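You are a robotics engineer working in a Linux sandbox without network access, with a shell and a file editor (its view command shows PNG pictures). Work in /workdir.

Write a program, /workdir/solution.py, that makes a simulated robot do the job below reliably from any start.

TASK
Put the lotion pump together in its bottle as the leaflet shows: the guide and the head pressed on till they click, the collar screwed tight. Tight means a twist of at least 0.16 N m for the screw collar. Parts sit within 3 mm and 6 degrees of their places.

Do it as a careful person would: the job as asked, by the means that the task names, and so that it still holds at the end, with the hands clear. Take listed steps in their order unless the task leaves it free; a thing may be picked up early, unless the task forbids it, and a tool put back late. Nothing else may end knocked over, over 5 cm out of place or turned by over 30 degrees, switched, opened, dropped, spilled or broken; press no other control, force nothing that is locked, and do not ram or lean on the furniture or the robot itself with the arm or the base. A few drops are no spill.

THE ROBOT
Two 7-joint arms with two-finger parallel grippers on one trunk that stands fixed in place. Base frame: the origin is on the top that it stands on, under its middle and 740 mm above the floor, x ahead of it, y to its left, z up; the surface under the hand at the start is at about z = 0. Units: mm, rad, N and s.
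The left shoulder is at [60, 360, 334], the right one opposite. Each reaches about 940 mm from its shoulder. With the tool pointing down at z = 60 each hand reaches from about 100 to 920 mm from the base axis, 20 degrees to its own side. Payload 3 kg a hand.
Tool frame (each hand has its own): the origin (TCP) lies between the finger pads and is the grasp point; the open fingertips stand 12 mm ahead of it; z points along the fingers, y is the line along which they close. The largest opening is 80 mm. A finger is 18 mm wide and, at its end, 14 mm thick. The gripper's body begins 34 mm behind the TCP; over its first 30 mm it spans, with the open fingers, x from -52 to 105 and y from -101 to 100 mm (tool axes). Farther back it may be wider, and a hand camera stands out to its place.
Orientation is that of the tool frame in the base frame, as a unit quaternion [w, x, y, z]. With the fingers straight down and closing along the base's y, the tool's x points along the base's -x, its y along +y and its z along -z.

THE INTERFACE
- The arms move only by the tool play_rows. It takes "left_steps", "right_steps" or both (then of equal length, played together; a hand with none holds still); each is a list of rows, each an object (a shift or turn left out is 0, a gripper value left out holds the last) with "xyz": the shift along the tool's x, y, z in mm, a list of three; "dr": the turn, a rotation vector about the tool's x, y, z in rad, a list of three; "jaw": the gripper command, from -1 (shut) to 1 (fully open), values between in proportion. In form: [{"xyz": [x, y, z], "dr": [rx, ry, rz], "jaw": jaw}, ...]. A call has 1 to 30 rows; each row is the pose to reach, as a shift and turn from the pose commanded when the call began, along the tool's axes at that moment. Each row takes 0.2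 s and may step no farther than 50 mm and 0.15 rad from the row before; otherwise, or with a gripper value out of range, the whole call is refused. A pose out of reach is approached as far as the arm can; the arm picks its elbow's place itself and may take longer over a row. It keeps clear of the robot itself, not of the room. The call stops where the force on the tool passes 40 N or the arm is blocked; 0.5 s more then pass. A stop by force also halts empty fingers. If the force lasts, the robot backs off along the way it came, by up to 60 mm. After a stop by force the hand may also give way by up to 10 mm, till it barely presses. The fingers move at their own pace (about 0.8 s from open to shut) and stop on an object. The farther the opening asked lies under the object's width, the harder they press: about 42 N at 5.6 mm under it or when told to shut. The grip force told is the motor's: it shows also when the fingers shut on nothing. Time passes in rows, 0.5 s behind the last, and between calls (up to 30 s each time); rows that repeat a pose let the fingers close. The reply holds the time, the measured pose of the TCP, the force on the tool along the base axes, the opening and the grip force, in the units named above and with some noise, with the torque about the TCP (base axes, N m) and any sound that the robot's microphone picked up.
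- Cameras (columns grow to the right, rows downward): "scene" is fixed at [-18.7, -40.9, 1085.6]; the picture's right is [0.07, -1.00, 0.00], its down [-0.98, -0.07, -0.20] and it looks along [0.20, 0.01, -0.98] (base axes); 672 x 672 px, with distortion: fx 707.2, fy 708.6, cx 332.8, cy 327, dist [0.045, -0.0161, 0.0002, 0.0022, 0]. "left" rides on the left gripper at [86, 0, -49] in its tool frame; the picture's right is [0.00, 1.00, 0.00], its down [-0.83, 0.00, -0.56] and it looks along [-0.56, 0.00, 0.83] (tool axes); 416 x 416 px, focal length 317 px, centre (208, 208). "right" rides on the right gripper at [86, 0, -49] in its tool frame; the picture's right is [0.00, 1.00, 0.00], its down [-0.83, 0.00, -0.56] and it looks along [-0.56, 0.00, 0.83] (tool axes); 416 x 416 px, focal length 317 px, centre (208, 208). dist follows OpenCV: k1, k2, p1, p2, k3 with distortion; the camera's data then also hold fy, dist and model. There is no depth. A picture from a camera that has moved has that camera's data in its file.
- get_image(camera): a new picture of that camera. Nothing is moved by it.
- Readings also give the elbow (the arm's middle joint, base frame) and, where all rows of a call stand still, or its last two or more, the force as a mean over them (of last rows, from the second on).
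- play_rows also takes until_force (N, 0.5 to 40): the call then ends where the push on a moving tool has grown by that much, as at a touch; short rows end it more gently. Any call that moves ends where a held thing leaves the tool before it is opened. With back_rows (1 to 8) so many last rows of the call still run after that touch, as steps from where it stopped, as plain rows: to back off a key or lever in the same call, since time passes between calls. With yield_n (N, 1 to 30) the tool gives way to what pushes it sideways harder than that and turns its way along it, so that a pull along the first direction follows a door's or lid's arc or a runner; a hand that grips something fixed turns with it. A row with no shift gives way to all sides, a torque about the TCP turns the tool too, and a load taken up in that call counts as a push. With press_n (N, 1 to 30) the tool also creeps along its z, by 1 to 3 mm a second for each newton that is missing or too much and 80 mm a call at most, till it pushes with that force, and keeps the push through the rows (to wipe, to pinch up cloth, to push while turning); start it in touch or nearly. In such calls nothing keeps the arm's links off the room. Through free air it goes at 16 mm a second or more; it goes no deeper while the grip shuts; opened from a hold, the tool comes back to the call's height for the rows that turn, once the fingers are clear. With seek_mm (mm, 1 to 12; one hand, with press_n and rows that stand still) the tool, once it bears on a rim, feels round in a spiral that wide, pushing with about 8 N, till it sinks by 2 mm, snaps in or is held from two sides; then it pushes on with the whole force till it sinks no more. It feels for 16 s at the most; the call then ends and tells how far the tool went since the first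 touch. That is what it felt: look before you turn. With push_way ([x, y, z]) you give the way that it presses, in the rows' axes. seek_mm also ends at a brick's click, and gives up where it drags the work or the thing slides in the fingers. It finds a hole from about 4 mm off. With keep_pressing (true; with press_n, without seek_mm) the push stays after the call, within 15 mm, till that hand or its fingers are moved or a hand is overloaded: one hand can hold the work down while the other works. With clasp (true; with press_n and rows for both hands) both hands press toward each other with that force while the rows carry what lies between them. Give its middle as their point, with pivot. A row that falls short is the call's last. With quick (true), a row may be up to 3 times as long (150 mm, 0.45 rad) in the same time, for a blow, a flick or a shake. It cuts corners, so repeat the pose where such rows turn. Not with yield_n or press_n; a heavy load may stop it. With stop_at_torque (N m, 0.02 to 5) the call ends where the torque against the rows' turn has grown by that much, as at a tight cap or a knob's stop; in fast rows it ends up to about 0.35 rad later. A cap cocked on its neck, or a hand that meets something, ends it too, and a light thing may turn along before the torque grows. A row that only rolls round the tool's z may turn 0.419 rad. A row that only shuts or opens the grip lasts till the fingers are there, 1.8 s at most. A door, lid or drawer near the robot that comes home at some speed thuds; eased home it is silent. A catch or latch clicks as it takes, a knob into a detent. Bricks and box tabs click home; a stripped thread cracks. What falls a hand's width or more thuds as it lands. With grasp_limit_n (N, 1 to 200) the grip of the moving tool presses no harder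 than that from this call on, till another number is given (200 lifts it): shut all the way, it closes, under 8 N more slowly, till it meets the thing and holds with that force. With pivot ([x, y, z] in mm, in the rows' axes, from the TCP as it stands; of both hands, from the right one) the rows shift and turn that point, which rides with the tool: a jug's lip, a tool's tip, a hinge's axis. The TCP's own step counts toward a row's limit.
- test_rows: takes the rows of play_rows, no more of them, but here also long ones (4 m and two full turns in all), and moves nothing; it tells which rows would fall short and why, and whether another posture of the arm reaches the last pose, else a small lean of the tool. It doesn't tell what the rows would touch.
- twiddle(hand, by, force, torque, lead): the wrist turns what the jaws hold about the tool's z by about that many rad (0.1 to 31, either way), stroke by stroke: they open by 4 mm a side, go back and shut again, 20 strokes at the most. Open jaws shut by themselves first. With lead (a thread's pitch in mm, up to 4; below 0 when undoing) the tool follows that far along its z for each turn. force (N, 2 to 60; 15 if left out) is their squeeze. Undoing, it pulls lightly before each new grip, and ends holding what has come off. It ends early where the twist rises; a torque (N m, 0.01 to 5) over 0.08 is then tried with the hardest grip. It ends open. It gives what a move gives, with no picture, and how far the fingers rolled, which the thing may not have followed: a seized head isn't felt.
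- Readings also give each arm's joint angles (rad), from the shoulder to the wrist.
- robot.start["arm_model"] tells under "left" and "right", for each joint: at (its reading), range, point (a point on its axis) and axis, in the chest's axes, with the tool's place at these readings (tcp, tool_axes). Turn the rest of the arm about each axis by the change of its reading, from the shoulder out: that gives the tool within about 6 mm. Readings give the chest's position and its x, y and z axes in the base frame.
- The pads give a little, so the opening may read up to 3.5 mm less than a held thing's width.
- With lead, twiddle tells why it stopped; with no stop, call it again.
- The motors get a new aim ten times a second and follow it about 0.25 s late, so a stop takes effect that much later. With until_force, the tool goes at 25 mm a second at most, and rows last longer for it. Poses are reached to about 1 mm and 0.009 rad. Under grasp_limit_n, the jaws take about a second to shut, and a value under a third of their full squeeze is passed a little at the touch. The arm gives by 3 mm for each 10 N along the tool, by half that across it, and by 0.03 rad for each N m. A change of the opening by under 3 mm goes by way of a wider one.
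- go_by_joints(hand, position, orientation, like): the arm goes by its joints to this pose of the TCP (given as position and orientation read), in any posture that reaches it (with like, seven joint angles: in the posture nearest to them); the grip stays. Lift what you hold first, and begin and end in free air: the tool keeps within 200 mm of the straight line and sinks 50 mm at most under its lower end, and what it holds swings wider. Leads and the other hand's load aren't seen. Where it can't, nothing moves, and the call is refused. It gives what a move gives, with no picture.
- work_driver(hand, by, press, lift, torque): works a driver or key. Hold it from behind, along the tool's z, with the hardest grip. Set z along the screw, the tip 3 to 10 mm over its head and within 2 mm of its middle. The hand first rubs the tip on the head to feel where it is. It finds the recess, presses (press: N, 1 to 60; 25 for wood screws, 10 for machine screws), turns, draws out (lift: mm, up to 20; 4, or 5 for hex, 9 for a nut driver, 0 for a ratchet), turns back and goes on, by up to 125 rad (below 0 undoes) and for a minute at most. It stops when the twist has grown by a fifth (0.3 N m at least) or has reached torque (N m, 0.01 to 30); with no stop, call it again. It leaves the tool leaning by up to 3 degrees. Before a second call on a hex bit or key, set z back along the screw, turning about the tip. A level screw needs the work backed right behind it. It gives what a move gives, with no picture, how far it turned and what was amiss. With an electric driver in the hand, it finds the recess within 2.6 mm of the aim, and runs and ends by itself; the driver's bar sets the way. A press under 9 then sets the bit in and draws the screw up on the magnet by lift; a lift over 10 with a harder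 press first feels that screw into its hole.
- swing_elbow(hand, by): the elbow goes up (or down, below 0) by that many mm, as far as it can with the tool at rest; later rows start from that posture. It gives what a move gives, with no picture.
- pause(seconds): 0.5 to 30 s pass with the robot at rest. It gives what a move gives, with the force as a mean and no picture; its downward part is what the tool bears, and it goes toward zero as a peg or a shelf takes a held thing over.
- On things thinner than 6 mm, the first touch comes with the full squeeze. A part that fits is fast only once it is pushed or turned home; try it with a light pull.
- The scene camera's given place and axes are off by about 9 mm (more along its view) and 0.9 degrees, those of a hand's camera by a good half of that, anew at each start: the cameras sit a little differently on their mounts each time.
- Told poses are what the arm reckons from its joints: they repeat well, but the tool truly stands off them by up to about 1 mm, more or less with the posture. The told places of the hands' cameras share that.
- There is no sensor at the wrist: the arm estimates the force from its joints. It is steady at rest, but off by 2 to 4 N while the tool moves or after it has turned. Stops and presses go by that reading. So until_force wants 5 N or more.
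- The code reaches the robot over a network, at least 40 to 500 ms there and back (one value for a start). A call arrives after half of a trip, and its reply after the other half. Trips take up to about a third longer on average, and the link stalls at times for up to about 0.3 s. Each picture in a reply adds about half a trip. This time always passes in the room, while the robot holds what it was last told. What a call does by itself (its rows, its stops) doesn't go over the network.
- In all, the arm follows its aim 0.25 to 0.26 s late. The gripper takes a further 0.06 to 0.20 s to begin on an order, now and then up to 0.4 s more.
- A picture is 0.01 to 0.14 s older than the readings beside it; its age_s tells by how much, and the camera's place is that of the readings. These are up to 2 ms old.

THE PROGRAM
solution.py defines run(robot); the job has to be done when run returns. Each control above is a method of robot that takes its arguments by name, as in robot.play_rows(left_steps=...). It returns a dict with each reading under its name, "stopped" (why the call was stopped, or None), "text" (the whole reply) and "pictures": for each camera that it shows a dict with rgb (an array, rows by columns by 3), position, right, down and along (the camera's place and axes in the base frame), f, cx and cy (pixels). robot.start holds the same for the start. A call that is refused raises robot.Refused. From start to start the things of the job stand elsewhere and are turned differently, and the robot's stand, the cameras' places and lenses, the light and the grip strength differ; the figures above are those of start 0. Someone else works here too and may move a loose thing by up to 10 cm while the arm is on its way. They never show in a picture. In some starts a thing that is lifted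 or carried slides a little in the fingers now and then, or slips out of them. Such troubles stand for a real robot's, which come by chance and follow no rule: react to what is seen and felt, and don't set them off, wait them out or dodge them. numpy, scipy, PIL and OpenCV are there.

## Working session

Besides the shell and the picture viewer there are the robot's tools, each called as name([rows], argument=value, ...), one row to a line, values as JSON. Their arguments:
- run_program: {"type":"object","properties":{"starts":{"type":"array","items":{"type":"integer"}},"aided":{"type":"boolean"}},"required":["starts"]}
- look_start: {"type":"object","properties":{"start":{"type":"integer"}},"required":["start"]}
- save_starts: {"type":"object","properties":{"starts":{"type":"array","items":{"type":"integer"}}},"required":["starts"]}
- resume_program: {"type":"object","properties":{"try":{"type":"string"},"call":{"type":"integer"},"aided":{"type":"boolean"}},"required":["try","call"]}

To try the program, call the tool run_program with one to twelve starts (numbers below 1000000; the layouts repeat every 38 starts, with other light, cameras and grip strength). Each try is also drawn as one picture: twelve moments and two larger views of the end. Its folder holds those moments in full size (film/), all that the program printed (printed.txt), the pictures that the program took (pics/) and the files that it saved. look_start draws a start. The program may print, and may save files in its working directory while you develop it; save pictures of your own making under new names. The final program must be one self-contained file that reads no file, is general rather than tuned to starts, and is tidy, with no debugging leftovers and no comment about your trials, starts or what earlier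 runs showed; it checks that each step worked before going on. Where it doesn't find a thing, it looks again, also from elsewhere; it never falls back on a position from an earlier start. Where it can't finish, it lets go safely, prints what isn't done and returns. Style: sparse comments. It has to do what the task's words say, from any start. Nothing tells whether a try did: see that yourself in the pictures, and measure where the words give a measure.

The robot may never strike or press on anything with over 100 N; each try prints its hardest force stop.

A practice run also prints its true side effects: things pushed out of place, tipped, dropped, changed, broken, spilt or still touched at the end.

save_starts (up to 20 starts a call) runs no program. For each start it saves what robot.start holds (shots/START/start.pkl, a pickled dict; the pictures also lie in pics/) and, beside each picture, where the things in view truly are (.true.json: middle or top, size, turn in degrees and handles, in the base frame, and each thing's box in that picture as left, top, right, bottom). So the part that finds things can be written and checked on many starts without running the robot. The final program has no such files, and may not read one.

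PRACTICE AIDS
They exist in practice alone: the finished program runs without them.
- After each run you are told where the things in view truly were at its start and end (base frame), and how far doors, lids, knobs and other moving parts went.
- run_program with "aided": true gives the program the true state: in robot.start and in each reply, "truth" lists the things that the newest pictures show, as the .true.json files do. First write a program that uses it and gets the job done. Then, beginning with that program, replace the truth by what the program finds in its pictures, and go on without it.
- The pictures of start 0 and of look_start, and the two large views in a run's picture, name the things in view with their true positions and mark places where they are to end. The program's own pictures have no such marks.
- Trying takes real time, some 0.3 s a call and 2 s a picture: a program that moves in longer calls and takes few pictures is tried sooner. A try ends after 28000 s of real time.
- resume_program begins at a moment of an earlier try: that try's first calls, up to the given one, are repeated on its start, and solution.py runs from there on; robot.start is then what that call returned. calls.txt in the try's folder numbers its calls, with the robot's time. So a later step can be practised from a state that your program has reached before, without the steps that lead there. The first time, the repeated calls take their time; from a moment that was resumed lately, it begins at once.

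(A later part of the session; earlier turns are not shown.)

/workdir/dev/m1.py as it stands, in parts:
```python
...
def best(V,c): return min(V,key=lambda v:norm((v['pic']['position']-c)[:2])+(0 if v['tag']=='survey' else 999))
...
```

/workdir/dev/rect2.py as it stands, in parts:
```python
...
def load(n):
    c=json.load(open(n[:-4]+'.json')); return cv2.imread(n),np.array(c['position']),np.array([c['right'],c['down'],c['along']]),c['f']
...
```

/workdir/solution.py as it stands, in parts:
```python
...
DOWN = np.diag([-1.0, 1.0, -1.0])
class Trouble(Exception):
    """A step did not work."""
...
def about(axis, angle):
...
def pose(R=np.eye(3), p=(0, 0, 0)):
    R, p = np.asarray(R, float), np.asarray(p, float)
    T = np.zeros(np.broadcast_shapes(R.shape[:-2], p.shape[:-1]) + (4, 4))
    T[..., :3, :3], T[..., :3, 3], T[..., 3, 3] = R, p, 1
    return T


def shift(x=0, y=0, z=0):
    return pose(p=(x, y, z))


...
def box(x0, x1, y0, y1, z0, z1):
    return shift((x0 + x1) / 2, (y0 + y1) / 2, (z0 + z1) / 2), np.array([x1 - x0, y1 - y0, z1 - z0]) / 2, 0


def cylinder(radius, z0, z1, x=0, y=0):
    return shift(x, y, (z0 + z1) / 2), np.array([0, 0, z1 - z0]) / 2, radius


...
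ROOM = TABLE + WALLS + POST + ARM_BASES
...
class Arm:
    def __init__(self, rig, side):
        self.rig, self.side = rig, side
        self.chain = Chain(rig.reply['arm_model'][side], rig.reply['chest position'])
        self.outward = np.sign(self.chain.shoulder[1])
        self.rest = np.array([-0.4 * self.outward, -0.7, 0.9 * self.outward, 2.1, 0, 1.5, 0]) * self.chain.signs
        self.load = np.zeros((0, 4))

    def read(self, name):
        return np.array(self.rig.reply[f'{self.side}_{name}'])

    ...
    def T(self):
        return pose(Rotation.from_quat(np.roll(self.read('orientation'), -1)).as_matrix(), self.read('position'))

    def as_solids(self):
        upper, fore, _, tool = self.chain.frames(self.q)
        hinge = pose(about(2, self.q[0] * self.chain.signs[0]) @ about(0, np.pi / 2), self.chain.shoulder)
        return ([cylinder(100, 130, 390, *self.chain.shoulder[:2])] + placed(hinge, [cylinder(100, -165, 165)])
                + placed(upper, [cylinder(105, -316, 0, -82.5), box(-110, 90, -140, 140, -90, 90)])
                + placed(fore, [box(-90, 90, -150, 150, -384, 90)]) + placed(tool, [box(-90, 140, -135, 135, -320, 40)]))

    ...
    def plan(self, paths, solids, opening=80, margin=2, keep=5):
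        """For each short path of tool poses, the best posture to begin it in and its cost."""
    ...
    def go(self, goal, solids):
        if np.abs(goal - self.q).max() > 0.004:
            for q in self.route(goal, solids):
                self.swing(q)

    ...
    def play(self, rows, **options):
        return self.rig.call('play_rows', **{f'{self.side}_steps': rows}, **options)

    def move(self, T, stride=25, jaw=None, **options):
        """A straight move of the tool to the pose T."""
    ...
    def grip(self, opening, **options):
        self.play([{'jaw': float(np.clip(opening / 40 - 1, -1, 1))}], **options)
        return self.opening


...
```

```bash
cd /workdir && cat > dev/phys_base.py <<'E'


import pickle,time,re
CAMERA = pose(np.array([[0,1,0],[-0.827,0,-0.5623],[-0.5623,0,0.827]]).T,[85.9,0,-48.7])
class Rig:
    def __init__(s,robot):
        s.robot=robot; s.reply=dict(robot.start); s.chance=np.random.default_rng(0)
        if 'arm_model' not in s.reply:
            s.reply=dict(robot.pause(seconds=0.5))
            s.reply['arm_model']=MODEL
        s.arms={h:Arm(s,h) for h in('left','right')}; s.views=[]; s.truth={}; s.loud=False
        for t in robot.start.get('truth',[]): s.truth[t['name']]=t
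    def call(s,name,**kw):
        try: s.reply=getattr(s.robot,name)(**kw)
        except s.robot.Refused as e: raise Trouble(str(e))
        if s.loud:
            h=kw.get('hand') or ('left' if 'left_steps' in kw else 'right' if 'right_steps' in kw else s.loud); r=s.reply
            extra=[l for l in r['text'].split('\n') if not re.match(r'(left_|right_|chest|clock|truth)',l)]
            print(' ',name[:5],{k:v for k,v in kw.items() if 'steps' not in k and k not in('like','orientation','position','hand')},r['clock'],r[h+'_position'],'F',r[h+'_ft_force'],'M',r[h+'_torque'],'o',r[h+'_opening'],r[h+'_finger_force'],r['stopped'],'|'.join(extra)[:330],[k for k in r if not re.match('left_|right_|chest|clock|truth|text|stopped|pictures',k)])
        return s.reply
    def shot(s,a,*names):
        o=s.robot.get_image(camera=a.side if a else 'scene')
        for t in o.get('truth',[]):
            s.truth[t['name']]=t
            if any(t['name'].endswith(n) for n in names): print('   truth',t['name'],t['centre'],t['yaw'],t['tilt'],t['foot_top_z'],{k:v for k,v in t.items() if k not in('name','centre','yaw','tilt','foot_top_z','size')})
    def get(s,n):
        t=[v for k,v in s.truth.items() if k.endswith(n)][0]
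        return np.array(t['centre'][:2]+[t['foot_top_z'][0]]),np.radians(t['yaw'])
def goto(rig,a,p,yaws,low=0):
    b=[x for x in rig.arms.values() if x is not a][0]
    S=ROOM+b.as_solids()+[box(480,800,-700,-60,0,275)]
    paths=[[pose(about(2,y)@DOWN,p),pose(about(2,y)@DOWN,np.array(p)-[0,0,low/2]),pose(about(2,y)@DOWN,np.array(p)-[0,0,low])] for y in yaws]
    q,c=a.plan(paths,S[1:],opening=a.opening,keep=8)
    i=np.argmin(c); assert np.isfinite(c[i]),'noplan'
    l=rig.loud; rig.loud=False
    a.go(q[i],S); a.move(paths[i][0]); rig.loud=l
    return about(2,yaws[i])@DOWN
def pick(rig,a,n,h,yaws,opening,limit=200,off=(0,0,0)):
    p,_=rig.get(n); p=p+off
    a.grip(opening)
    R=goto(rig,a,[p[0],p[1],300],yaws,300-p[2]-h)
    a.move(pose(R,p+[0,0,h+10]),40); a.move(pose(R,p+[0,0,h]))
    rig.loud=a.side; print(n); a.grip(0,grasp_limit_n=limit); rig.loud=False
    a.move(pose(R,[p[0],p[1],300]),40)
    rig.shot(a,n)
    return R
E
python3 - <<'E'
import pickle
s=pickle.load(open('/workdir/shots/0/start.pkl','rb'))
open('/workdir/dev/model.py','w').write('\nMODEL='+repr(s['arm_model'])+'\n')
E
cat > dev/phys1.py <<'E'

def run(robot):
    rig=Rig(robot); L,R=rig.arms['left'],rig.arms['right']
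    for a in (L,R): a.move(pose(DOWN,[min(a.T[0,3],650),a.T[1,3],400]),45)
    for a,b in((L,R),(R,L)): a.go(a.rest,ROOM+b.as_solids())
    ANY=np.arange(-3.14,3.14,0.39)
    H,hy=rig.get('holder')
    _,by=rig.get('bottle')
    a=L
    pick(rig,a,'bottle',106,[by,by+np.pi],80)
    O=goto(rig,a,[H[0],H[1],300],[hy,hy+np.pi],190)
    at=lambda z:pose(O,[H[0],H[1],z])
    rig.loud='left'
    a.move(at(106+45),40); rig.shot(a,'bottle'); a.move(at(106+6),5,until_force=8); a.grip(80); rig.loud=False
    a.move(at(220),40); rig.shot(a,'bottle','holder'); a.move(at(300),40)
    pick(rig,a,'barrel',86,ANY,55)
    O=goto(rig,a,[H[0],H[1],300],ANY,150); rig.loud='left'
    a.move(at(142+86+8),40); rig.shot(a,'barrel'); a.move(at(156),5,until_force=8); a.grip(50); rig.loud=False
    a.move(at(220),40); rig.shot(a,'barrel'); a.move(at(300),40)
    pick(rig,a,'tube',81,ANY,45)
    O=goto(rig,a,[H[0],H[1],300],ANY,150); rig.loud='left'
    a.move(at(158+81+6),40); rig.shot(a,'tube'); a.move(at(180),10); rig.shot(a,'tube'); a.move(at(171),2,until_force=6); a.grip(40); rig.loud=False
    a.move(at(220),40); rig.shot(a,'tube'); a.move(at(330),40)
    a.go(a.rest,ROOM+R.as_solids())
    rig.shot(None,'tube','barrel','bottle')
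E
cat src/*.py dev/model.py dev/phys_base.py dev/phys1.py > solution.py
```

```text
(no output)
```

run_program(starts=[0], aided=true)

```text
start 0: the program crashed; ended at 31 s after 22 calls; force stops 0; side effects: none; picture: runs/011_start0/film.png
truly, at the start (base frame, mm): bottle holder middle [309.0, -31.0, 19.0], turned -40.0 degrees; oblong lotion bottle middle [301.0, 110.0, 76.0], turned -169.0 degrees; pump barrel middle [182.0, 214.0, 52.0], turned 93.0 degrees; dip tube middle [311.0, 345.0, 38.0], turned 99.0 degrees; steel valve ball middle [136.0, 48.0, 6.0], turned 30.0 degrees; pump spring middle [207.0, -281.0, 29.0], turned 167.0 degrees; pump plunger middle [151.0, -223.0, 31.0], turned -21.0 degrees; stem guide middle [388.0, -299.0, 18.0], turned 179.0 degrees; screw collar middle [528.0, 164.0, 11.0], turned -147.0 degrees; pump head middle [312.0, -235.0, 21.0], turned -34.0 degrees; lotion pump leaflet middle [552.0, -275.0, 133.0], turned -85.0 degrees; small pump parts board middle [295.0, -220.0, 11.0], turned -90.0 degrees
truly, at the end (base frame, mm): bottle holder middle [309.0, -31.0, 19.0], turned -40.0 degrees; oblong lotion bottle middle [309.0, -32.0, 77.0], turned 140.0 degrees; pump barrel middle [182.0, 214.0, 52.0], turned 93.0 degrees; steel valve ball middle [136.0, 48.0, 6.0], turned 30.0 degrees; pump spring middle [207.0, -281.0, 29.0], turned 167.0 degrees; pump plunger middle [151.0, -223.0, 31.0], turned -21.0 degrees; stem guide middle [388.0, -299.0, 18.0], turned 179.0 degrees; pump head middle [312.0, -235.0, 21.0], turned -34.0 degrees; small pump parts board middle [295.0, -220.0, 11.0], turned -90.0 degrees; large pump parts board middle [291.0, 193.0, 20.0], turned -88.0 degrees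; lotion pump leaflet middle [552.0, -275.0, 133.0], turned -85.0 degrees
bottle
  play_ {'grasp_limit_n': 200} 16.3 [300.8, 110.0, 114.7] F [0.4, -0.5, -0.2] M [-0.02, 0.1, 0.1] o 53.2 41.9 None left joints allow a turn about the tool's z of: [4.712, -1.047] ["left joints allow a turn about the tool's z of"]
   truth oblong lotion bottle [302.0, 110.0, 258.0] -169.0 0 [190.0, 325.0] {}
  play_ {} 22.6 [308.4, -30.6, 151.1] F [1.1, 1.8, 0.1] M [-0.15, 0.18, -0.01] o 53.1 40.9 None left joints allow a turn about the tool's z of: [3.84, -1.745] ["left joints allow a turn about the tool's z of"]
   truth oblong lotion bottle [309.0, -31.0, 108.0] 140.0 0 [41.0, 175.0] {}
  play_ {'until_force': 8} 25.2 [309.0, -31.1, 119.7] F [-1.1, -0.5, 1.5] M [-0.03, -0.1, -0.05] o 53.1 41.3 stopped in row 8 (left hand): the force on the tool changed by as much as was asked; the commanded pose now lies on the row's line, as far along as the tool got left joints allow a turn about the tool's z of: [4.712, -1.92]|stopped in row 8 (left hand): the force on the tool changed by as much as was asked; the commanded pose now lies on the row's line, as far along as the tool got ["left joints allow a turn about the tool's z of"]
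  play_ {} 26.5 [309.0, -31.1, 119.6] F [-0.5, -0.6, 0.3] M [0.01, -0.07, -0.1] o 80.0 0.0 None left joints allow a turn about the tool's z of: [4.712, -1.92] ["left joints allow a turn about the tool's z of"]
   truth bottle holder [309.0, -31.0, 19.0] -40.0 0 [0.0, 38.0] {}
   truth oblong lotion bottle [309.0, -32.0, 77.0] 140.0 0 [10.0, 144.0] {}
Traceback (most recent call last):
  File "solution.py", line 429, in run
    pick(rig,a,'barrel',86,ANY,55)
    ~~~~^^^^^^^^^^^^^^^^^^^^^^^^^^
  File "solution.py", line 408, in pick
    R=goto(rig,a,[p[0],p[1],300],yaws,300-p[2]-h)
  File "solution.py", line 401, in goto
    i=np.argmin(c); assert np.isfinite(c[i]),'noplan'
                           ~~~~~~~~~~~^^^^^^
AssertionError: noplan
```

```bash
cd /workdir && python3 - <<'E'
s=open('dev/phys_base.py').read()
s=s[:s.index('def goto')]
s=s.replace("(left_|right_|chest|clock|truth)","(left|right|chest|clock|truth|stopped)").replace("'left_|right_|chest","'left|right|chest").replace("r['stopped'],'|'","(r['stopped'] or '')[:90],'|'")
s+='''
def goto(rig,a,p,Rs,low=0,pen=0):
    b=[x for x in rig.arms.values() if x is not a][0]
    S=ROOM+b.as_solids()+[box(480,800,-700,-60,0,275)]
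    paths=[[pose(R,p),pose(R,np.array(p)-[0,0,low/2]),pose(R,np.array(p)-[0,0,low])] for R in Rs]
    q,c=a.plan(paths,S[1:],opening=a.opening,keep=8)
    i=np.argmin(c+pen); assert np.isfinite(c[i]),'noplan'
    l=rig.loud; rig.loud=False
    a.go(q[i],S); a.move(paths[i][0]); rig.loud=l
    return i
ANY=np.arange(-3.14,3.14,0.39)
def pick(rig,a,n,h,yaws,opening,limit=200,off=(0,0,0),tilts=(0,0.25,-0.25,0.5)):
    p,_=rig.get(n); p=p+off
    a.grip(opening)
    C=list(itertools.product(yaws,tilts)); Rs=[about(2,y)@about(1,t)@DOWN for y,t in C]
    i=goto(rig,a,[p[0],p[1],280],Rs,280-p[2]-h,pen=np.array([abs(t)*5 for y,t in C])); R=Rs[i]; a.tilt=C[i][1]; a.yaw=C[i][0]
    a.move(pose(R,p+[0,0,h+10]),40); a.move(pose(R,p+[0,0,h]))
    rig.loud=a.side; print(n,a.tilt); a.grip(0,grasp_limit_n=limit); rig.loud=False
    a.move(pose(R,[p[0],p[1],280]),40)
    rig.shot(a,n)
    return R
def over(rig,a,H,yaws=ANY,low=150):
    Rs=[about(2,y)@about(1,a.tilt)@DOWN for y in yaws]
    O=Rs[goto(rig,a,[H[0],H[1],300],Rs,low)]; rig.loud=a.side
    return lambda z,dx=0,dy=0:pose(O,[H[0]+dx,H[1]+dy,z])
def leave(rig,a,op,*n):
    a.grip(op); rig.loud=False; T=a.T
    a.move(shift(z=50)@T,40); rig.shot(a,*n); T[2,3]=300; a.move(T,40)
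'''
open('dev/phys_base.py','w').write(s)
E
cat > dev/phys1.py <<'E'

def run(robot):
    rig=Rig(robot); L,R=rig.arms['left'],rig.arms['right']
    for a in (L,R): a.move(pose(DOWN,[min(a.T[0,3],650),a.T[1,3],400]),45)
    for a,b in((L,R),(R,L)): a.go(a.rest,ROOM+b.as_solids())
    H,hy=rig.get('holder')
    _,by=rig.get('bottle')
    a=L
    pick(rig,a,'bottle',104,[by,by+np.pi],80)
    at=over(rig,a,H,[hy,hy+np.pi],190)
    a.move(at(104+50),40); rig.shot(a,'bottle'); a.move(at(104+4),5,until_force=15); leave(rig,a,80,'bottle','holder')
    pick(rig,a,'barrel',88,ANY,55); at=over(rig,a,H)
    a.move(at(144+88+8),40); rig.shot(a,'barrel'); a.move(at(156),5,until_force=8); leave(rig,a,50,'barrel')
    pick(rig,a,'tube',81,ANY,45); at=over(rig,a,H)
    a.move(at(160+81+6),40); rig.shot(a,'tube'); a.move(at(182),10); rig.shot(a,'tube'); a.move(at(171),2,until_force=6); leave(rig,a,40,'tube')
    a.go(a.rest,ROOM+R.as_solids()); a=R
    pick(rig,a,'ball',14,ANY,35); at=over(rig,a,H)
    a.move(at(176),40); rig.shot(a,'ball'); leave(rig,a,30,'ball','tube')
    pick(rig,a,'spring',36,ANY,40); at=over(rig,a,H)
    a.move(at(160+36+5),40); rig.shot(a,'spring'); a.move(at(174),3,until_force=6); leave(rig,a,40,'spring')
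    pick(rig,a,'plunger',54,ANY,40); at=over(rig,a,H)
    a.move(at(160+54+5),40); rig.shot(a,'plunger'); a.move(at(134+54-3),3,until_force=6); leave(rig,a,40,'plunger')
    pick(rig,a,'guide',21,ANY,50); at=over(rig,a,H)
    a.move(at(196+21+5),40); rig.shot(a,'guide','plunger'); a.move(at(170),3,until_force=8); rig.shot(a,'guide','plunger')
E
cat src/*.py dev/model.py dev/phys_base.py dev/phys1.py > solution.py
```

```text
(no output)
```

run_program(starts=[0], aided=true)

```text
start 0: the program crashed; ended at 124 s after 85 calls; force stops 0; side effects: none; picture: runs/012_start0/film.png
truly, at the start (base frame, mm): bottle holder middle [309.0, -31.0, 19.0], turned -40.0 degrees; oblong lotion bottle middle [301.0, 110.0, 76.0], turned -169.0 degrees; pump barrel middle [182.0, 214.0, 52.0], turned 93.0 degrees; dip tube middle [311.0, 345.0, 38.0], turned 99.0 degrees; steel valve ball middle [136.0, 48.0, 6.0], turned 30.0 degrees; pump spring middle [207.0, -281.0, 29.0], turned 167.0 degrees; pump plunger middle [151.0, -223.0, 31.0], turned -21.0 degrees; stem guide middle [388.0, -299.0, 18.0], turned 179.0 degrees; screw collar middle [528.0, 164.0, 11.0], turned -147.0 degrees; pump head middle [312.0, -235.0, 21.0], turned -34.0 degrees; lotion pump leaflet middle [552.0, -275.0, 133.0], turned -85.0 degrees; small pump parts board middle [295.0, -220.0, 11.0], turned -90.0 degrees
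truly, at the end (base frame, mm): bottle holder middle [309.0, -31.0, 19.0], turned -40.0 degrees; oblong lotion bottle middle [308.0, -31.0, 77.0], turned 140.0 degrees; pump barrel middle [308.0, -32.0, 117.0], turned 116.0 degrees; dip tube middle [308.0, -32.0, 56.0], turned 92.0 degrees; steel valve ball middle [308.0, -32.0, 90.0], turned -39.0 degrees; pump plunger middle [151.0, -223.0, 31.0], turned -21.0 degrees; stem guide middle [388.0, -299.0, 18.0], turned 179.0 degrees; screw collar middle [528.0, 164.0, 11.0], turned -147.0 degrees; pump head middle [312.0, -235.0, 21.0], turned -34.0 degrees; small pump parts board middle [295.0, -220.0, 11.0], turned -90.0 degrees; large pump parts board middle [291.0, 193.0, 20.0], turned -88.0 degrees; lotion pump leaflet middle [552.0, -275.0, 133.0], turned -85.0 degrees
 F [-0.6, 0.9, -0.2] M [-0.06, -0.02, 0.23] o 24.4 42.4 stopped in row 17 (left hand): the force on the tool changed by as much as was asked; the   []
  play_ {} 59.5 [309.3, -30.9, 162.0] F [-0.6, 0.6, -1.2] M [-0.04, -0.03, 0.17] o 49.5 0.0   []
   truth pump barrel [309.0, -31.0, 117.0] 116.0 0 [74.0, 160.0] {}
tube 0.5
  play_ {'grasp_limit_n': 200} 70.1 [311.5, 345.0, 80.8] F [-1.2, -0.4, -0.3] M [-0.17, -0.09, 0.15] o 18.8 42.3   []
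   truth dip tube [310.0, 344.0, 237.0] 99.0 0 [199.0, 275.0] {}
  play_ {} 77.7 [309.9, -30.7, 247.7] F [-0.7, 0.8, -0.3] M [-0.1, -0.04, 0.21] o 18.8 42.0   []
   truth dip tube [309.0, -31.0, 205.0] 76.0 0 [167.0, 243.0] {}
  play_ {} 80.1 [309.0, -31.6, 181.4] F [-0.9, 0.5, 0.0] M [-0.14, -0.05, 0.22] o 18.6 41.8   []
   truth dip tube [308.0, -32.0, 137.0] 80.0 1 [99.0, 175.0] {}
  play_ {'until_force': 6} 82.5 [309.1, -31.3, 174.8] F [0.9, 0.7, 0.3] M [-0.11, 0.1, 0.06] o 18.6 41.8 stopped in row 6 (left hand): the force on the tool changed by as much as was asked; the c  []
  play_ {} 83.6 [308.2, -31.2, 174.7] F [1.0, 0.8, -0.7] M [-0.11, 0.12, 0.1] o 39.6 0.0   []
   truth dip tube [309.0, -32.0, 56.0] 94.0 0 [18.0, 94.0] {}
ball 0
  play_ {'grasp_limit_n': 200} 107.3 [136.0, 47.7, 14.7] F [-2.3, 1.1, 2.8] M [-0.23, -0.24, -0.04] o 10.0 41.8   []
   truth steel valve ball [136.0, 47.0, 271.0] 30.0 1 [265.0, 277.0] {}
  play_ {} 118.3 [308.7, -30.8, 175.6] F [-3.5, 0.2, 3.0] M [-0.2, -0.28, -0.09] o 9.8 41.6   []
   truth steel valve ball [309.0, -31.0, 167.0] -40.0 3 [160.0, 173.0] {}
  play_ {} 119.9 [308.7, -30.9, 175.7] F [-3.3, 0.5, 3.2] M [-0.19, -0.33, -0.02] o 29.7 0.1   []
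   truth dip tube [308.0, -32.0, 56.0] 92.0 0 [18.0, 94.0] {}
   truth steel valve ball [308.0, -32.0, 90.0] -39.0 6 [83.0, 97.0] {}
Traceback (most recent call last):
  File "solution.py", line 442, in run
    pick(rig,a,'spring',36,ANY,40); at=over(rig,a,H)
    ~~~~^^^^^^^^^^^^^^^^^^^^^^^^^^
  File "solution.py", line 411, in pick
    i=goto(rig,a,[p[0],p[1],280],Rs,280-p[2]-h,pen=np.array([abs(t)*5 for y,t in C])); R=Rs[i]; a.tilt=C[i][1]; a.yaw=C[i][0]
  File "solution.py", line 402, in goto
    i=np.argmin(c+pen); assert np.isfinite(c[i]),'noplan'
                               ~~~~~~~~~~~^^^^^^
AssertionError: noplan
```

```bash
cd /workdir && head -20 runs/012_start0/printed.txt | cut -c1-220; cat >> dev/phys_base.py <<'E'
def pick2(rig,n,*args,**kw):
    a=rig.cur; b=[x for x in rig.arms.values() if x is not a][0]
    try: pick(rig,a,n,*args,**kw)
    except AssertionError:
        a.go(a.rest,ROOM+b.as_solids()); a=rig.cur=b; pick(rig,a,n,*args,**kw)
    return a
E
python3 - <<'E'
s=open('/workdir/dev/phys1.py').read()
s=s.replace("pick(rig,a,","a=pick2(rig,").replace("    a=L\n","    a=rig.cur=L\n").replace("    a.go(a.rest,ROOM+R.as_solids()); a=R\n","")
open('/workdir/dev/phys1.py','w').write(s)
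E
cat src/*.py dev/model.py dev/phys_base.py dev/phys1.py > solution.py
```

```text
bottle 0
  play_ {'grasp_limit_n': 200} 16.1 [301.0, 110.2, 112.7] F [-0.1, -0.4, -0.4] M [-0.02, -0.05, 0.04] o 53.2 41.3   []
   truth oblong lotion bottle [302.0, 110.0, 243.0] -169.0 0 [175.0, 310.0] {}
  play_ {} 22.4 [309.8, -30.8, 153.2] F [0.9, 0.9, -0.1] M [-0.06, 0.16, 0.14] o 53.2 41.6   []
   truth oblong lotion bottle [310.0, -31.0, 117.0] 140.0 0 [50.0, 184.0] {}
  play_ {'until_force': 15} 25.7 [309.1, -31.5, 113.9] F [-0.6, 1.2, 0.9] M [-0.05, -0.15, -0.18] o 53.2 41.5 stopped in row 10 (left hand): the force on the tool changed by as much as was asked; the   []
  play_ {} 27.0 [308.9, -31.6, 113.7] F [-0.6, 0.3, 0.4] M [0.02, -0.05, -0.24] o 80.0 0.0   []
   truth bottle holder [309.0, -31.0, 19.0] -40.0 0 [0.0, 38.0] {}
   truth oblong lotion bottle [309.0, -32.0, 77.0] 140.0 0 [10.0, 144.0] {}
barrel 0.5
  play_ {'grasp_limit_n': 200} 42.9 [182.7, 214.2, 97.4] F [0.6, 2.4, 0.9] M [-0.31, 0.14, -0.16] o 24.4 41.8   []
   truth pump barrel [181.0, 214.0, 235.0] 93.0 0 [192.0, 278.0] {}
  play_ {} 53.6 [308.4, -31.2, 240.1] F [1.2, 1.4, 0.7] M [-0.06, 0.07, -0.24] o 24.4 42.0   []
   truth pump barrel [307.0, -31.0, 195.0] 115.0 0 [152.0, 238.0] {}
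  play_ {'until_force': 8} 58.1 [309.4, -30.9, 162.1] F [-0.6, 0.9, -0.2] M [-0.06, -0.02, 0.23] o 24.4 42.4 stopped in row 17 (left hand): the force on the tool changed by as much as was asked; the   []
  play_ {} 59.5 [309.3, -30.9, 162.0] F [-0.6, 0.6, -1.2] M [-0.04, -0.03, 0.17] o 49.5 0.0   []
   truth pump barrel [309.0, -31.0, 117.0] 116.0 0 [74.0, 160.0] {}
tube 0.5
  play_ {'grasp_limit_n': 200} 70.1 [311.5, 345.0, 80.8] F [-1.2, -0.4, -0.3] M [-0.17, -0.09, 0.15] o 18.8 42.3   []
   truth dip tube [310.0, 344.0, 237.0] 99.0 0 [199.0, 275.0] {}
```

run_program(starts=[0], aided=true)

```text
start 0: the program crashed; ended at 134 s after 98 calls; force stops 0; side effects: none; picture: runs/013_start0/film.png
truly, at the start (base frame, mm): bottle holder middle [309.0, -31.0, 19.0], turned -40.0 degrees; oblong lotion bottle middle [301.0, 110.0, 76.0], turned -169.0 degrees; pump barrel middle [182.0, 214.0, 52.0], turned 93.0 degrees; dip tube middle [311.0, 345.0, 38.0], turned 99.0 degrees; steel valve ball middle [136.0, 48.0, 6.0], turned 30.0 degrees; pump spring middle [207.0, -281.0, 29.0], turned 167.0 degrees; pump plunger middle [151.0, -223.0, 31.0], turned -21.0 degrees; stem guide middle [388.0, -299.0, 18.0], turned 179.0 degrees; screw collar middle [528.0, 164.0, 11.0], turned -147.0 degrees; pump head middle [312.0, -235.0, 21.0], turned -34.0 degrees; lotion pump leaflet middle [552.0, -275.0, 133.0], turned -85.0 degrees; small pump parts board middle [295.0, -220.0, 11.0], turned -90.0 degrees
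truly, at the end (base frame, mm): bottle holder middle [309.0, -31.0, 19.0], turned -40.0 degrees; oblong lotion bottle middle [309.0, -30.0, 77.0], turned 140.0 degrees; pump barrel middle [309.0, -31.0, 117.0], turned 112.0 degrees; dip tube middle [309.0, -31.0, 56.0], turned 82.0 degrees; pump spring middle [310.0, -31.0, 114.0], turned 151.0 degrees; pump plunger middle [151.0, -223.0, 31.0], turned -21.0 degrees; stem guide middle [388.0, -299.0, 18.0], turned 179.0 degrees; screw collar middle [528.0, 164.0, 11.0], turned -147.0 degrees; pump head middle [312.0, -235.0, 21.0], turned -34.0 degrees
, 272.0] 30.0 1 [266.0, 278.0] {}
  play_ {} 99.9 [308.4, -30.1, 176.7] F [-0.2, -3.0, 0.1] M [0.45, -0.12, 0.04] o 10.0 42.1   []
   truth steel valve ball [308.0, -30.0, 169.0] 53.0 1 [163.0, 175.0] {}
  play_ {} 101.2 [308.2, -30.0, 176.8] F [-0.1, -3.2, 0.0] M [0.49, -0.13, 0.07] o 30.1 0.1   []
   truth dip tube [308.0, -31.0, 56.0] 81.0 0 [18.0, 94.0] {}
   truth steel valve ball [308.0, -31.0, 90.0] 49.0 4 [83.0, 96.0] {}
spring -0.25
  play_ {'grasp_limit_n': 200} 113.9 [206.8, -280.7, 44.7] F [0.7, -1.5, -0.5] M [0.21, 0.36, -0.37] o 18.3 42.3   []
   truth pump spring [207.0, -281.0, 264.0] 151.0 0 [244.0, 284.0] {}
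  play_ {} 120.4 [308.5, -30.8, 200.7] F [1.6, -0.6, -0.5] M [0.12, 0.37, -0.3] o 18.1 42.3   []
   truth pump spring [309.0, -31.0, 185.0] 151.0 0 [165.0, 205.0] {}
  play_ {'until_force': 6} 123.2 [309.1, -31.0, 174.1] F [1.0, -0.3, -0.6] M [0.15, 0.16, 0.0] o 18.1 42.4   []
  play_ {} 124.5 [309.1, -31.0, 174.1] F [0.8, -0.3, -0.5] M [0.14, 0.13, -0.01] o 40.0 0.1   []
   truth pump spring [310.0, -31.0, 114.0] 151.0 0 [94.0, 134.0] {}
Traceback (most recent call last):
  File "solution.py", line 426, in pick2
    try: pick(rig,a,n,*args,**kw)
         ~~~~^^^^^^^^^^^^^^^^^^^^
  File "solution.py", line 411, in pick
    i=goto(rig,a,[p[0],p[1],280],Rs,280-p[2]-h,pen=np.array([abs(t)*5 for y,t in C])); R=Rs[i]; a.tilt=C[i][1]; a.yaw=C[i][0]
  File "solution.py", line 402, in goto
    i=np.argmin(c+pen); assert np.isfinite(c[i]),'noplan'
                               ~~~~~~~~~~~^^^^^^
AssertionError: noplan

During handling of the above exception, another exception occurred:

Traceback (most recent call last):
  File "solution.py", line 449, in run
    a=pick2(rig,'plunger',54,ANY,40); at=over(rig,a,H)
  File "solution.py", line 428, in pick2
    a.go(a.rest,ROOM+b.as_solids()); a=rig.cur=b; pick(rig,a,n,*args,**kw)
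                                                  ~~~~^^^^^^^^^^^^^^^^^^^^
  File "solution.py", line 411, in pick
    i=goto(rig,a,[p[0],p[1],280],Rs,280-p[2]-h,pen=np.array([abs(t)*5 for y,t in C])); R=Rs[i]; a.tilt=C[i][1]; a.yaw=C[i][0]
  File "solution.py", line 402, in goto
    i=np.argmin(c+pen); assert np.isfinite(c[i]),'noplan'
                               ~~~~~~~~~~~^^^^^^
AssertionError: noplan
```

```bash
cd /workdir && python3 - <<'E'
s=open('/workdir/dev/phys_base.py').read()
s=s.replace("tilts=(0,0.25,-0.25,0.5)","tilts=(0,0.25,-0.25,0.5,0.8)").replace("i=goto(rig,a,[p[0],p[1],280],Rs,280-p[2]-h,","i=goto(rig,a,[p[0],p[1],p[2]+h+60],Rs,60,").replace("a.move(pose(R,[p[0],p[1],280]),40)","a.move(pose(R,[p[0],p[1],p[2]+h+60]),40); a.load=np.array([list(R.T@[0,0,-z])+[20] for z in (0,h/2,h)])")
s=s.replace("+[box(480,800,-700,-60,0,275)]","+[box(480,800,-700,-60,0,275)]; W=[cylinder(max(t['size'][:2])/2,*t['foot_top_z'],*t['centre'][:2]) for n,t in rig.truth.items() if 'leaf' not in n]").replace("a.go(q[i],S)","a.go(q[i],S+W)").replace("a.grip(op);","a.grip(op); a.load=np.zeros((0,4));")
open('/workdir/dev/phys_base.py','w').write(s)
E
cat src/*.py dev/model.py dev/phys_base.py dev/phys1.py > solution.py
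```

```text
(no output)
```

run_program(starts=[0], aided=true)

```text
start 0: the program crashed; ended at 68 s after 51 calls; force stops 0; side effects: pump tube is still touched; picture: runs/014_start0/film.png
truly, at the start (base frame, mm): bottle holder middle [309.0, -31.0, 19.0], turned -40.0 degrees; oblong lotion bottle middle [301.0, 110.0, 76.0], turned -169.0 degrees; pump barrel middle [182.0, 214.0, 52.0], turned 93.0 degrees; dip tube middle [311.0, 345.0, 38.0], turned 99.0 degrees; steel valve ball middle [136.0, 48.0, 6.0], turned 30.0 degrees; pump spring middle [207.0, -281.0, 29.0], turned 167.0 degrees; pump plunger middle [151.0, -223.0, 31.0], turned -21.0 degrees; stem guide middle [388.0, -299.0, 18.0], turned 179.0 degrees; screw collar middle [528.0, 164.0, 11.0], turned -147.0 degrees; pump head middle [312.0, -235.0, 21.0], turned -34.0 degrees; lotion pump leaflet middle [552.0, -275.0, 133.0], turned -85.0 degrees; small pump parts board middle [295.0, -220.0, 11.0], turned -90.0 degrees
truly, at the end (base frame, mm): bottle holder middle [309.0, -31.0, 19.0], turned -40.0 degrees; oblong lotion bottle middle [309.0, -31.0, 77.0], turned 140.0 degrees; pump barrel middle [309.0, -31.0, 117.0], turned 49.0 degrees; dip tube middle [311.0, 344.0, 99.0], turned 99.0 degrees; steel valve ball middle [136.0, 48.0, 6.0], turned 30.0 degrees; pump spring middle [207.0, -281.0, 29.0], turned 167.0 degrees; pump plunger middle [151.0, -223.0, 31.0], turned -21.0 degrees; stem guide middle [388.0, -299.0, 18.0], turned 179.0 degrees; screw collar middle [528.0, 164.0, 11.0], turned -147.0 degrees; pump head middle [312.0, -235.0, 21.0], turned -34.0 degrees; large pump parts board middle [291.0, 193.0, 20.0], turned -88.0 degrees
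 [69.0, 155.0] {}
  play_ {} 45.4 [309.2, -30.7, 240.5] F [1.8, 4.2, 0.8] M [-0.22, 0.3, 0.1] o 24.4 42.1   []
   truth pump barrel [309.0, -31.0, 195.0] 48.0 0 [152.0, 238.0] {}
  play_ {'until_force': 8} 49.9 [309.4, -31.2, 162.3] F [0.8, 0.2, 0.5] M [0.04, 0.08, 0.01] o 24.6 42.0 stopped in row 17 (left hand): the force on the tool changed by as much as was asked; the   []
  play_ {} 51.3 [309.4, -31.2, 162.2] F [0.5, 0.0, -0.6] M [0.07, 0.07, -0.03] o 49.6 0.0   []
   truth pump barrel [309.0, -31.0, 117.0] 49.0 0 [74.0, 160.0] {}
tube 0.25
  play_ {'grasp_limit_n': 200} 65.8 [311.8, 345.0, 80.5] F [-5.4, -9.1, -1.4] M [0.64, -1.24, 0.85] o 18.8 42.4   []
   truth dip tube [311.0, 344.0, 99.0] 99.0 0 [61.0, 137.0] {}
Traceback (most recent call last):
  File "solution.py", line 381, in call
    try: s.reply=getattr(s.robot,name)(**kw)
                 ~~~~~~~~~~~~~~~~~~~~~^^^^^^
Refused: it found no way there; nothing moved

During handling of the above exception, another exception occurred:

Traceback (most recent call last):
  File "solution.py", line 443, in run
    a=pick2(rig,'tube',81,ANY,45); at=over(rig,a,H)
                                      ~~~~^^^^^^^^^
  File "solution.py", line 419, in over
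    O=Rs[goto(rig,a,[H[0],H[1],300],Rs,low)]; rig.loud=a.side
         ~~~~^^^^^^^^^^^^^^^^^^^^^^^^^^^^^^
  File "solution.py", line 404, in goto
    a.go(q[i],S+W); a.move(paths[i][0]); rig.loud=l
    ~~~~^^^^^^^^^^
  File "solution.py", line 334, in go
    self.swing(q)
    ~~~~~~~~~~^^^
  File "solution.py", line 341, in swing
    self.swing((self.q + goal) / 2)
    ~~~~~~~~~~^^^^^^^^^^^^^^^^^^^^^
  File "solution.py", line 344, in swing
    reply = self.rig.call('go_by_joints', hand=self.side, position=T[:3, 3].tolist(), like=goal.tolist(),
  File "solution.py", line 382, in call
    except s.robot.Refused as e: raise Trouble(str(e))
                                 ^^^^^^^^^^^^^^^^^^^^^
<run_path>.Trouble: it found no way there; nothing moved
```

```bash
cd /workdir && ls runs/014_start0 runs/014_start0/film; tail -8 runs/014_start0/calls.txt | cut -c1-400
```

```text
runs/014_start0:
calls.txt
film
film.png
pics
printed.txt
solution.py

runs/014_start0/film:
00_0s.png
01_7s.png
02_12s.png
03_18s.png
04_24s.png
05_29s.png
06_42s.png
07_50s.png
08_55s.png
09_62s.png
10_67s.png
11_68s.png
43 59.8 s go_by_joints
44 61.5 s go_by_joints
45 62.5 s play_rows
46 63.6 s play_rows
47 64.5 s play_rows
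48 65.8 s play_rows
49 66.9 s play_rows
50 67.1 s get_image
```

View /workdir/runs/014_start0/film.png

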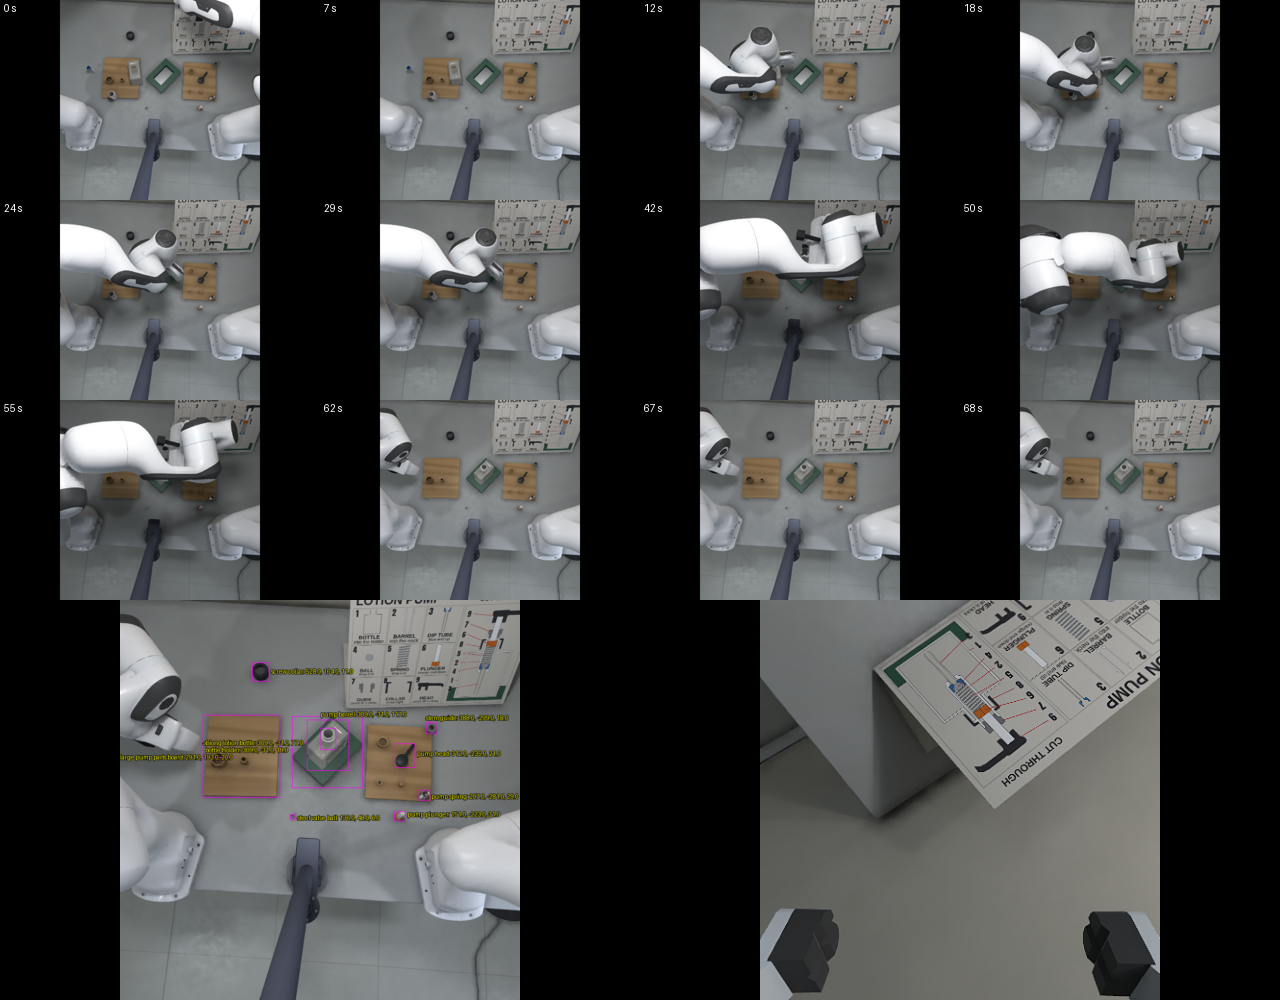

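```bash
cd /workdir && python3 - <<'E'
s=open('/workdir/dev/phys_base.py').read()
s=s[:s.index('def pick2')]+'''
def pick2(rig,n,h,yaws,op,**kw):
    p,_=rig.get(n); best={}
    for a in rig.arms.values():
        C=list(itertools.product(yaws,(0,0.25,-0.25,0.5,0.8)))
        q,c=a.plan([[pose(about(2,y)@about(1,t)@DOWN,p+[0,0,h+d]) for d in(60,30,0)] for y,t in C],ROOM[1:],opening=op,keep=8)
        best[a.side]=(c+np.array([abs(t)*5 for y,t in C])).min()
    a=rig.arms[min(best,key=best.get)]
    if a is not rig.cur: rig.cur.go(rig.cur.rest,ROOM+a.as_solids()); rig.cur=a
    pick(rig,a,n,h,yaws,op,**kw)
    return a
'''
open('/workdir/dev/phys_base.py','w').write(s)
E
cat src/*.py dev/model.py dev/phys_base.py dev/phys1.py > solution.py
```

```text
(no output)
```

run_program(starts=[0], aided=true)

```text
start 0: the program ran to its end; ended at 183 s after 137 calls; force stops 0; side effects: pump guide is still touched; picture: runs/015_start0/film.png
truly, at the start (base frame, mm): bottle holder middle [309.0, -31.0, 19.0], turned -40.0 degrees; oblong lotion bottle middle [301.0, 110.0, 76.0], turned -169.0 degrees; pump barrel middle [182.0, 214.0, 52.0], turned 93.0 degrees; dip tube middle [311.0, 345.0, 38.0], turned 99.0 degrees; steel valve ball middle [136.0, 48.0, 6.0], turned 30.0 degrees; pump spring middle [207.0, -281.0, 29.0], turned 167.0 degrees; pump plunger middle [151.0, -223.0, 31.0], turned -21.0 degrees; stem guide middle [388.0, -299.0, 18.0], turned 179.0 degrees; screw collar middle [528.0, 164.0, 11.0], turned -147.0 degrees; pump head middle [312.0, -235.0, 21.0], turned -34.0 degrees; lotion pump leaflet middle [552.0, -275.0, 133.0], turned -85.0 degrees; small pump parts board middle [295.0, -220.0, 11.0], turned -90.0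 degrees
truly, at the end (base frame, mm): bottle holder middle [309.0, -31.0, 19.0], turned -40.0 degrees; oblong lotion bottle middle [310.0, -31.0, 77.0], turned 140.0 degrees; pump barrel middle [310.0, -32.0, 117.0], turned 48.0 degrees; dip tube middle [309.0, -32.0, 56.0], turned 112.0 degrees; pump plunger middle [309.0, -32.0, 165.0], turned -66.0 degrees; stem guide middle [310.0, -32.0, 161.0], turned 179.0 degrees; screw collar middle [528.0, 164.0, 11.0], turned -147.0 degrees; pump head middle [312.0, -235.0, 21.0], turned -34.0 degrees; small pump parts board middle [295.0, -220.0, 11.0], turned -90.0 degrees; large pump parts board middle [291.0, 193.0, 20.0], turned -88.0 degrees; lotion pump leaflet middle [552.0, -275.0, 133.0], turned -85.0 degrees
] 30.0 1 [60.0, 73.0] {}
  play_ {} 100.1 [307.7, -31.6, 176.1] F [-0.3, 0.6, -0.9] M [0.04, -0.04, 0.13] o 10.0 41.6   []
   truth steel valve ball [308.0, -31.0, 168.0] 8.0 1 [162.0, 174.0] {}
  play_ {} 101.5 [307.7, -31.7, 176.3] F [-0.1, 0.5, -1.1] M [0.05, -0.07, 0.09] o 30.0 0.0   []
   truth dip tube [309.0, -31.0, 56.0] 112.0 0 [18.0, 94.0] {}
   truth steel valve ball [309.0, -31.0, 90.0] 9.0 4 [83.0, 96.0] {}
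spring 0
  play_ {'grasp_limit_n': 200} 122.6 [206.9, -281.0, 45.1] F [2.6, 3.5, 0.8] M [-0.29, 0.55, -0.38] o 18.1 42.1   []
   truth pump spring [207.0, -282.0, 89.0] 166.0 0 [69.0, 109.0] {}
  play_ {} 131.1 [309.1, -31.2, 201.2] F [3.4, 2.9, 0.0] M [-0.27, 0.66, -0.23] o 18.1 41.8   []
   truth pump spring [309.0, -30.0, 185.0] -149.0 1 [165.0, 205.0] {}
  play_ {'until_force': 6} 134.1 [308.7, -30.5, 174.1] F [-0.4, 0.5, 1.2] M [-0.02, -0.1, -0.04] o 18.1 41.8   []
  play_ {} 135.2 [308.7, -30.5, 174.1] F [-0.3, 0.7, 1.3] M [-0.04, -0.08, -0.04] o 40.0 0.1   []
   truth pump spring [309.0, -31.0, 114.0] -149.0 0 [94.0, 134.0] {}
plunger 0.8
  play_ {'grasp_limit_n': 200} 147.8 [151.6, -222.2, 53.7] F [-2.7, -0.1, 1.2] M [-0.24, -0.55, 0.25] o 10.9 42.0   []
   truth pump plunger [151.0, -224.0, 92.0] -21.0 0 [61.0, 123.0] {}
  play_ {} 153.5 [309.5, -31.1, 219.6] F [-1.3, 2.8, 1.3] M [-0.36, -0.34, 0.16] o 10.9 42.2   []
   truth pump plunger [309.0, -32.0, 197.0] -66.0 0 [166.0, 228.0] {}
  play_ {'until_force': 6} 157.2 [309.1, -31.4, 188.0] F [0.2, -0.9, 0.8] M [0.14, 0.04, 0.16] o 10.9 42.2 stopped in row 12 (left hand): the force on the tool changed by as much as was asked; the   []
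  play_ {} 158.3 [309.0, -31.4, 187.9] F [0.0, -0.9, -0.3] M [0.14, 0.05, 0.16] o 39.9 0.0   []
   truth pump plunger [309.0, -32.0, 165.0] -66.0 0 [134.0, 196.0] {}
guide 0
  play_ {'grasp_limit_n': 200} 171.7 [387.6, -298.7, 29.3] F [-2.0, -5.5, -1.1] M [0.48, -0.4, 0.2] o 25.1 41.8   []
   truth stem guide [389.0, -299.0, 79.0] 179.0 0 [70.0, 88.0] {}
  play_ {} 177.8 [308.7, -30.5, 222.7] F [-1.8, -4.0, -0.4] M [0.39, -0.28, 0.33] o 25.1 42.0   []
   truth pump plunger [309.0, -32.0, 165.0] -66.0 0 [134.0, 196.0] {}
   truth stem guide [309.0, -31.0, 211.0] 179.0 0 [202.0, 220.0] {}
  play_ {'until_force': 8} 182.5 [309.0, -31.1, 172.6] F [-0.9, -0.2, 6.8] M [0.33, 0.08, -0.08] o 25.1 42.0  heard: snap ['heard']
   truth pump plunger [309.0, -32.0, 165.0] -66.0 0 [134.0, 196.0] {}
   truth stem guide [310.0, -32.0, 161.0] 179.0 0 [152.0, 170.0] {}
```

```bash
cd /workdir && cat > dev/phys2.py <<'E'

def run(robot):
    rig=Rig(robot); L,R=rig.arms['left'],rig.arms['right']
    a=rig.cur=L if L.opening<40 else R
    H=np.array([309.3,-31.5]); rig.loud=a.side
    a.play([{}]*6,press_n=25)
    a.move(shift(z=8)@a.T,2,until_force=6); rig.shot(a,'guide','barrel','bottle')
    a.move(shift(z=-8)@a.T,2,until_force=8)
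    leave(rig,a,50,'guide')
    a.go(a.rest,ROOM); rig.shot(None)
    a=pick2(rig,'collar',26,ANY,70); at=over(rig,a,H)
    a.move(at(196+26+5),40); rig.shot(a,'collar'); a.move(at(172+26),10); a.move(at(150),3,until_force=12); rig.shot(a,'collar','plunger')
    for k in range(3):
        r=rig.call('twiddle',hand=a.side,by=12,force=25,torque=0.25,lead=3); print(r['text'][-500:]); rig.shot(a,'collar','plunger','bottle','holder')
E
cat src/*.py dev/model.py dev/phys_base.py dev/phys2.py > solution.py
```

```text
(no output)
```

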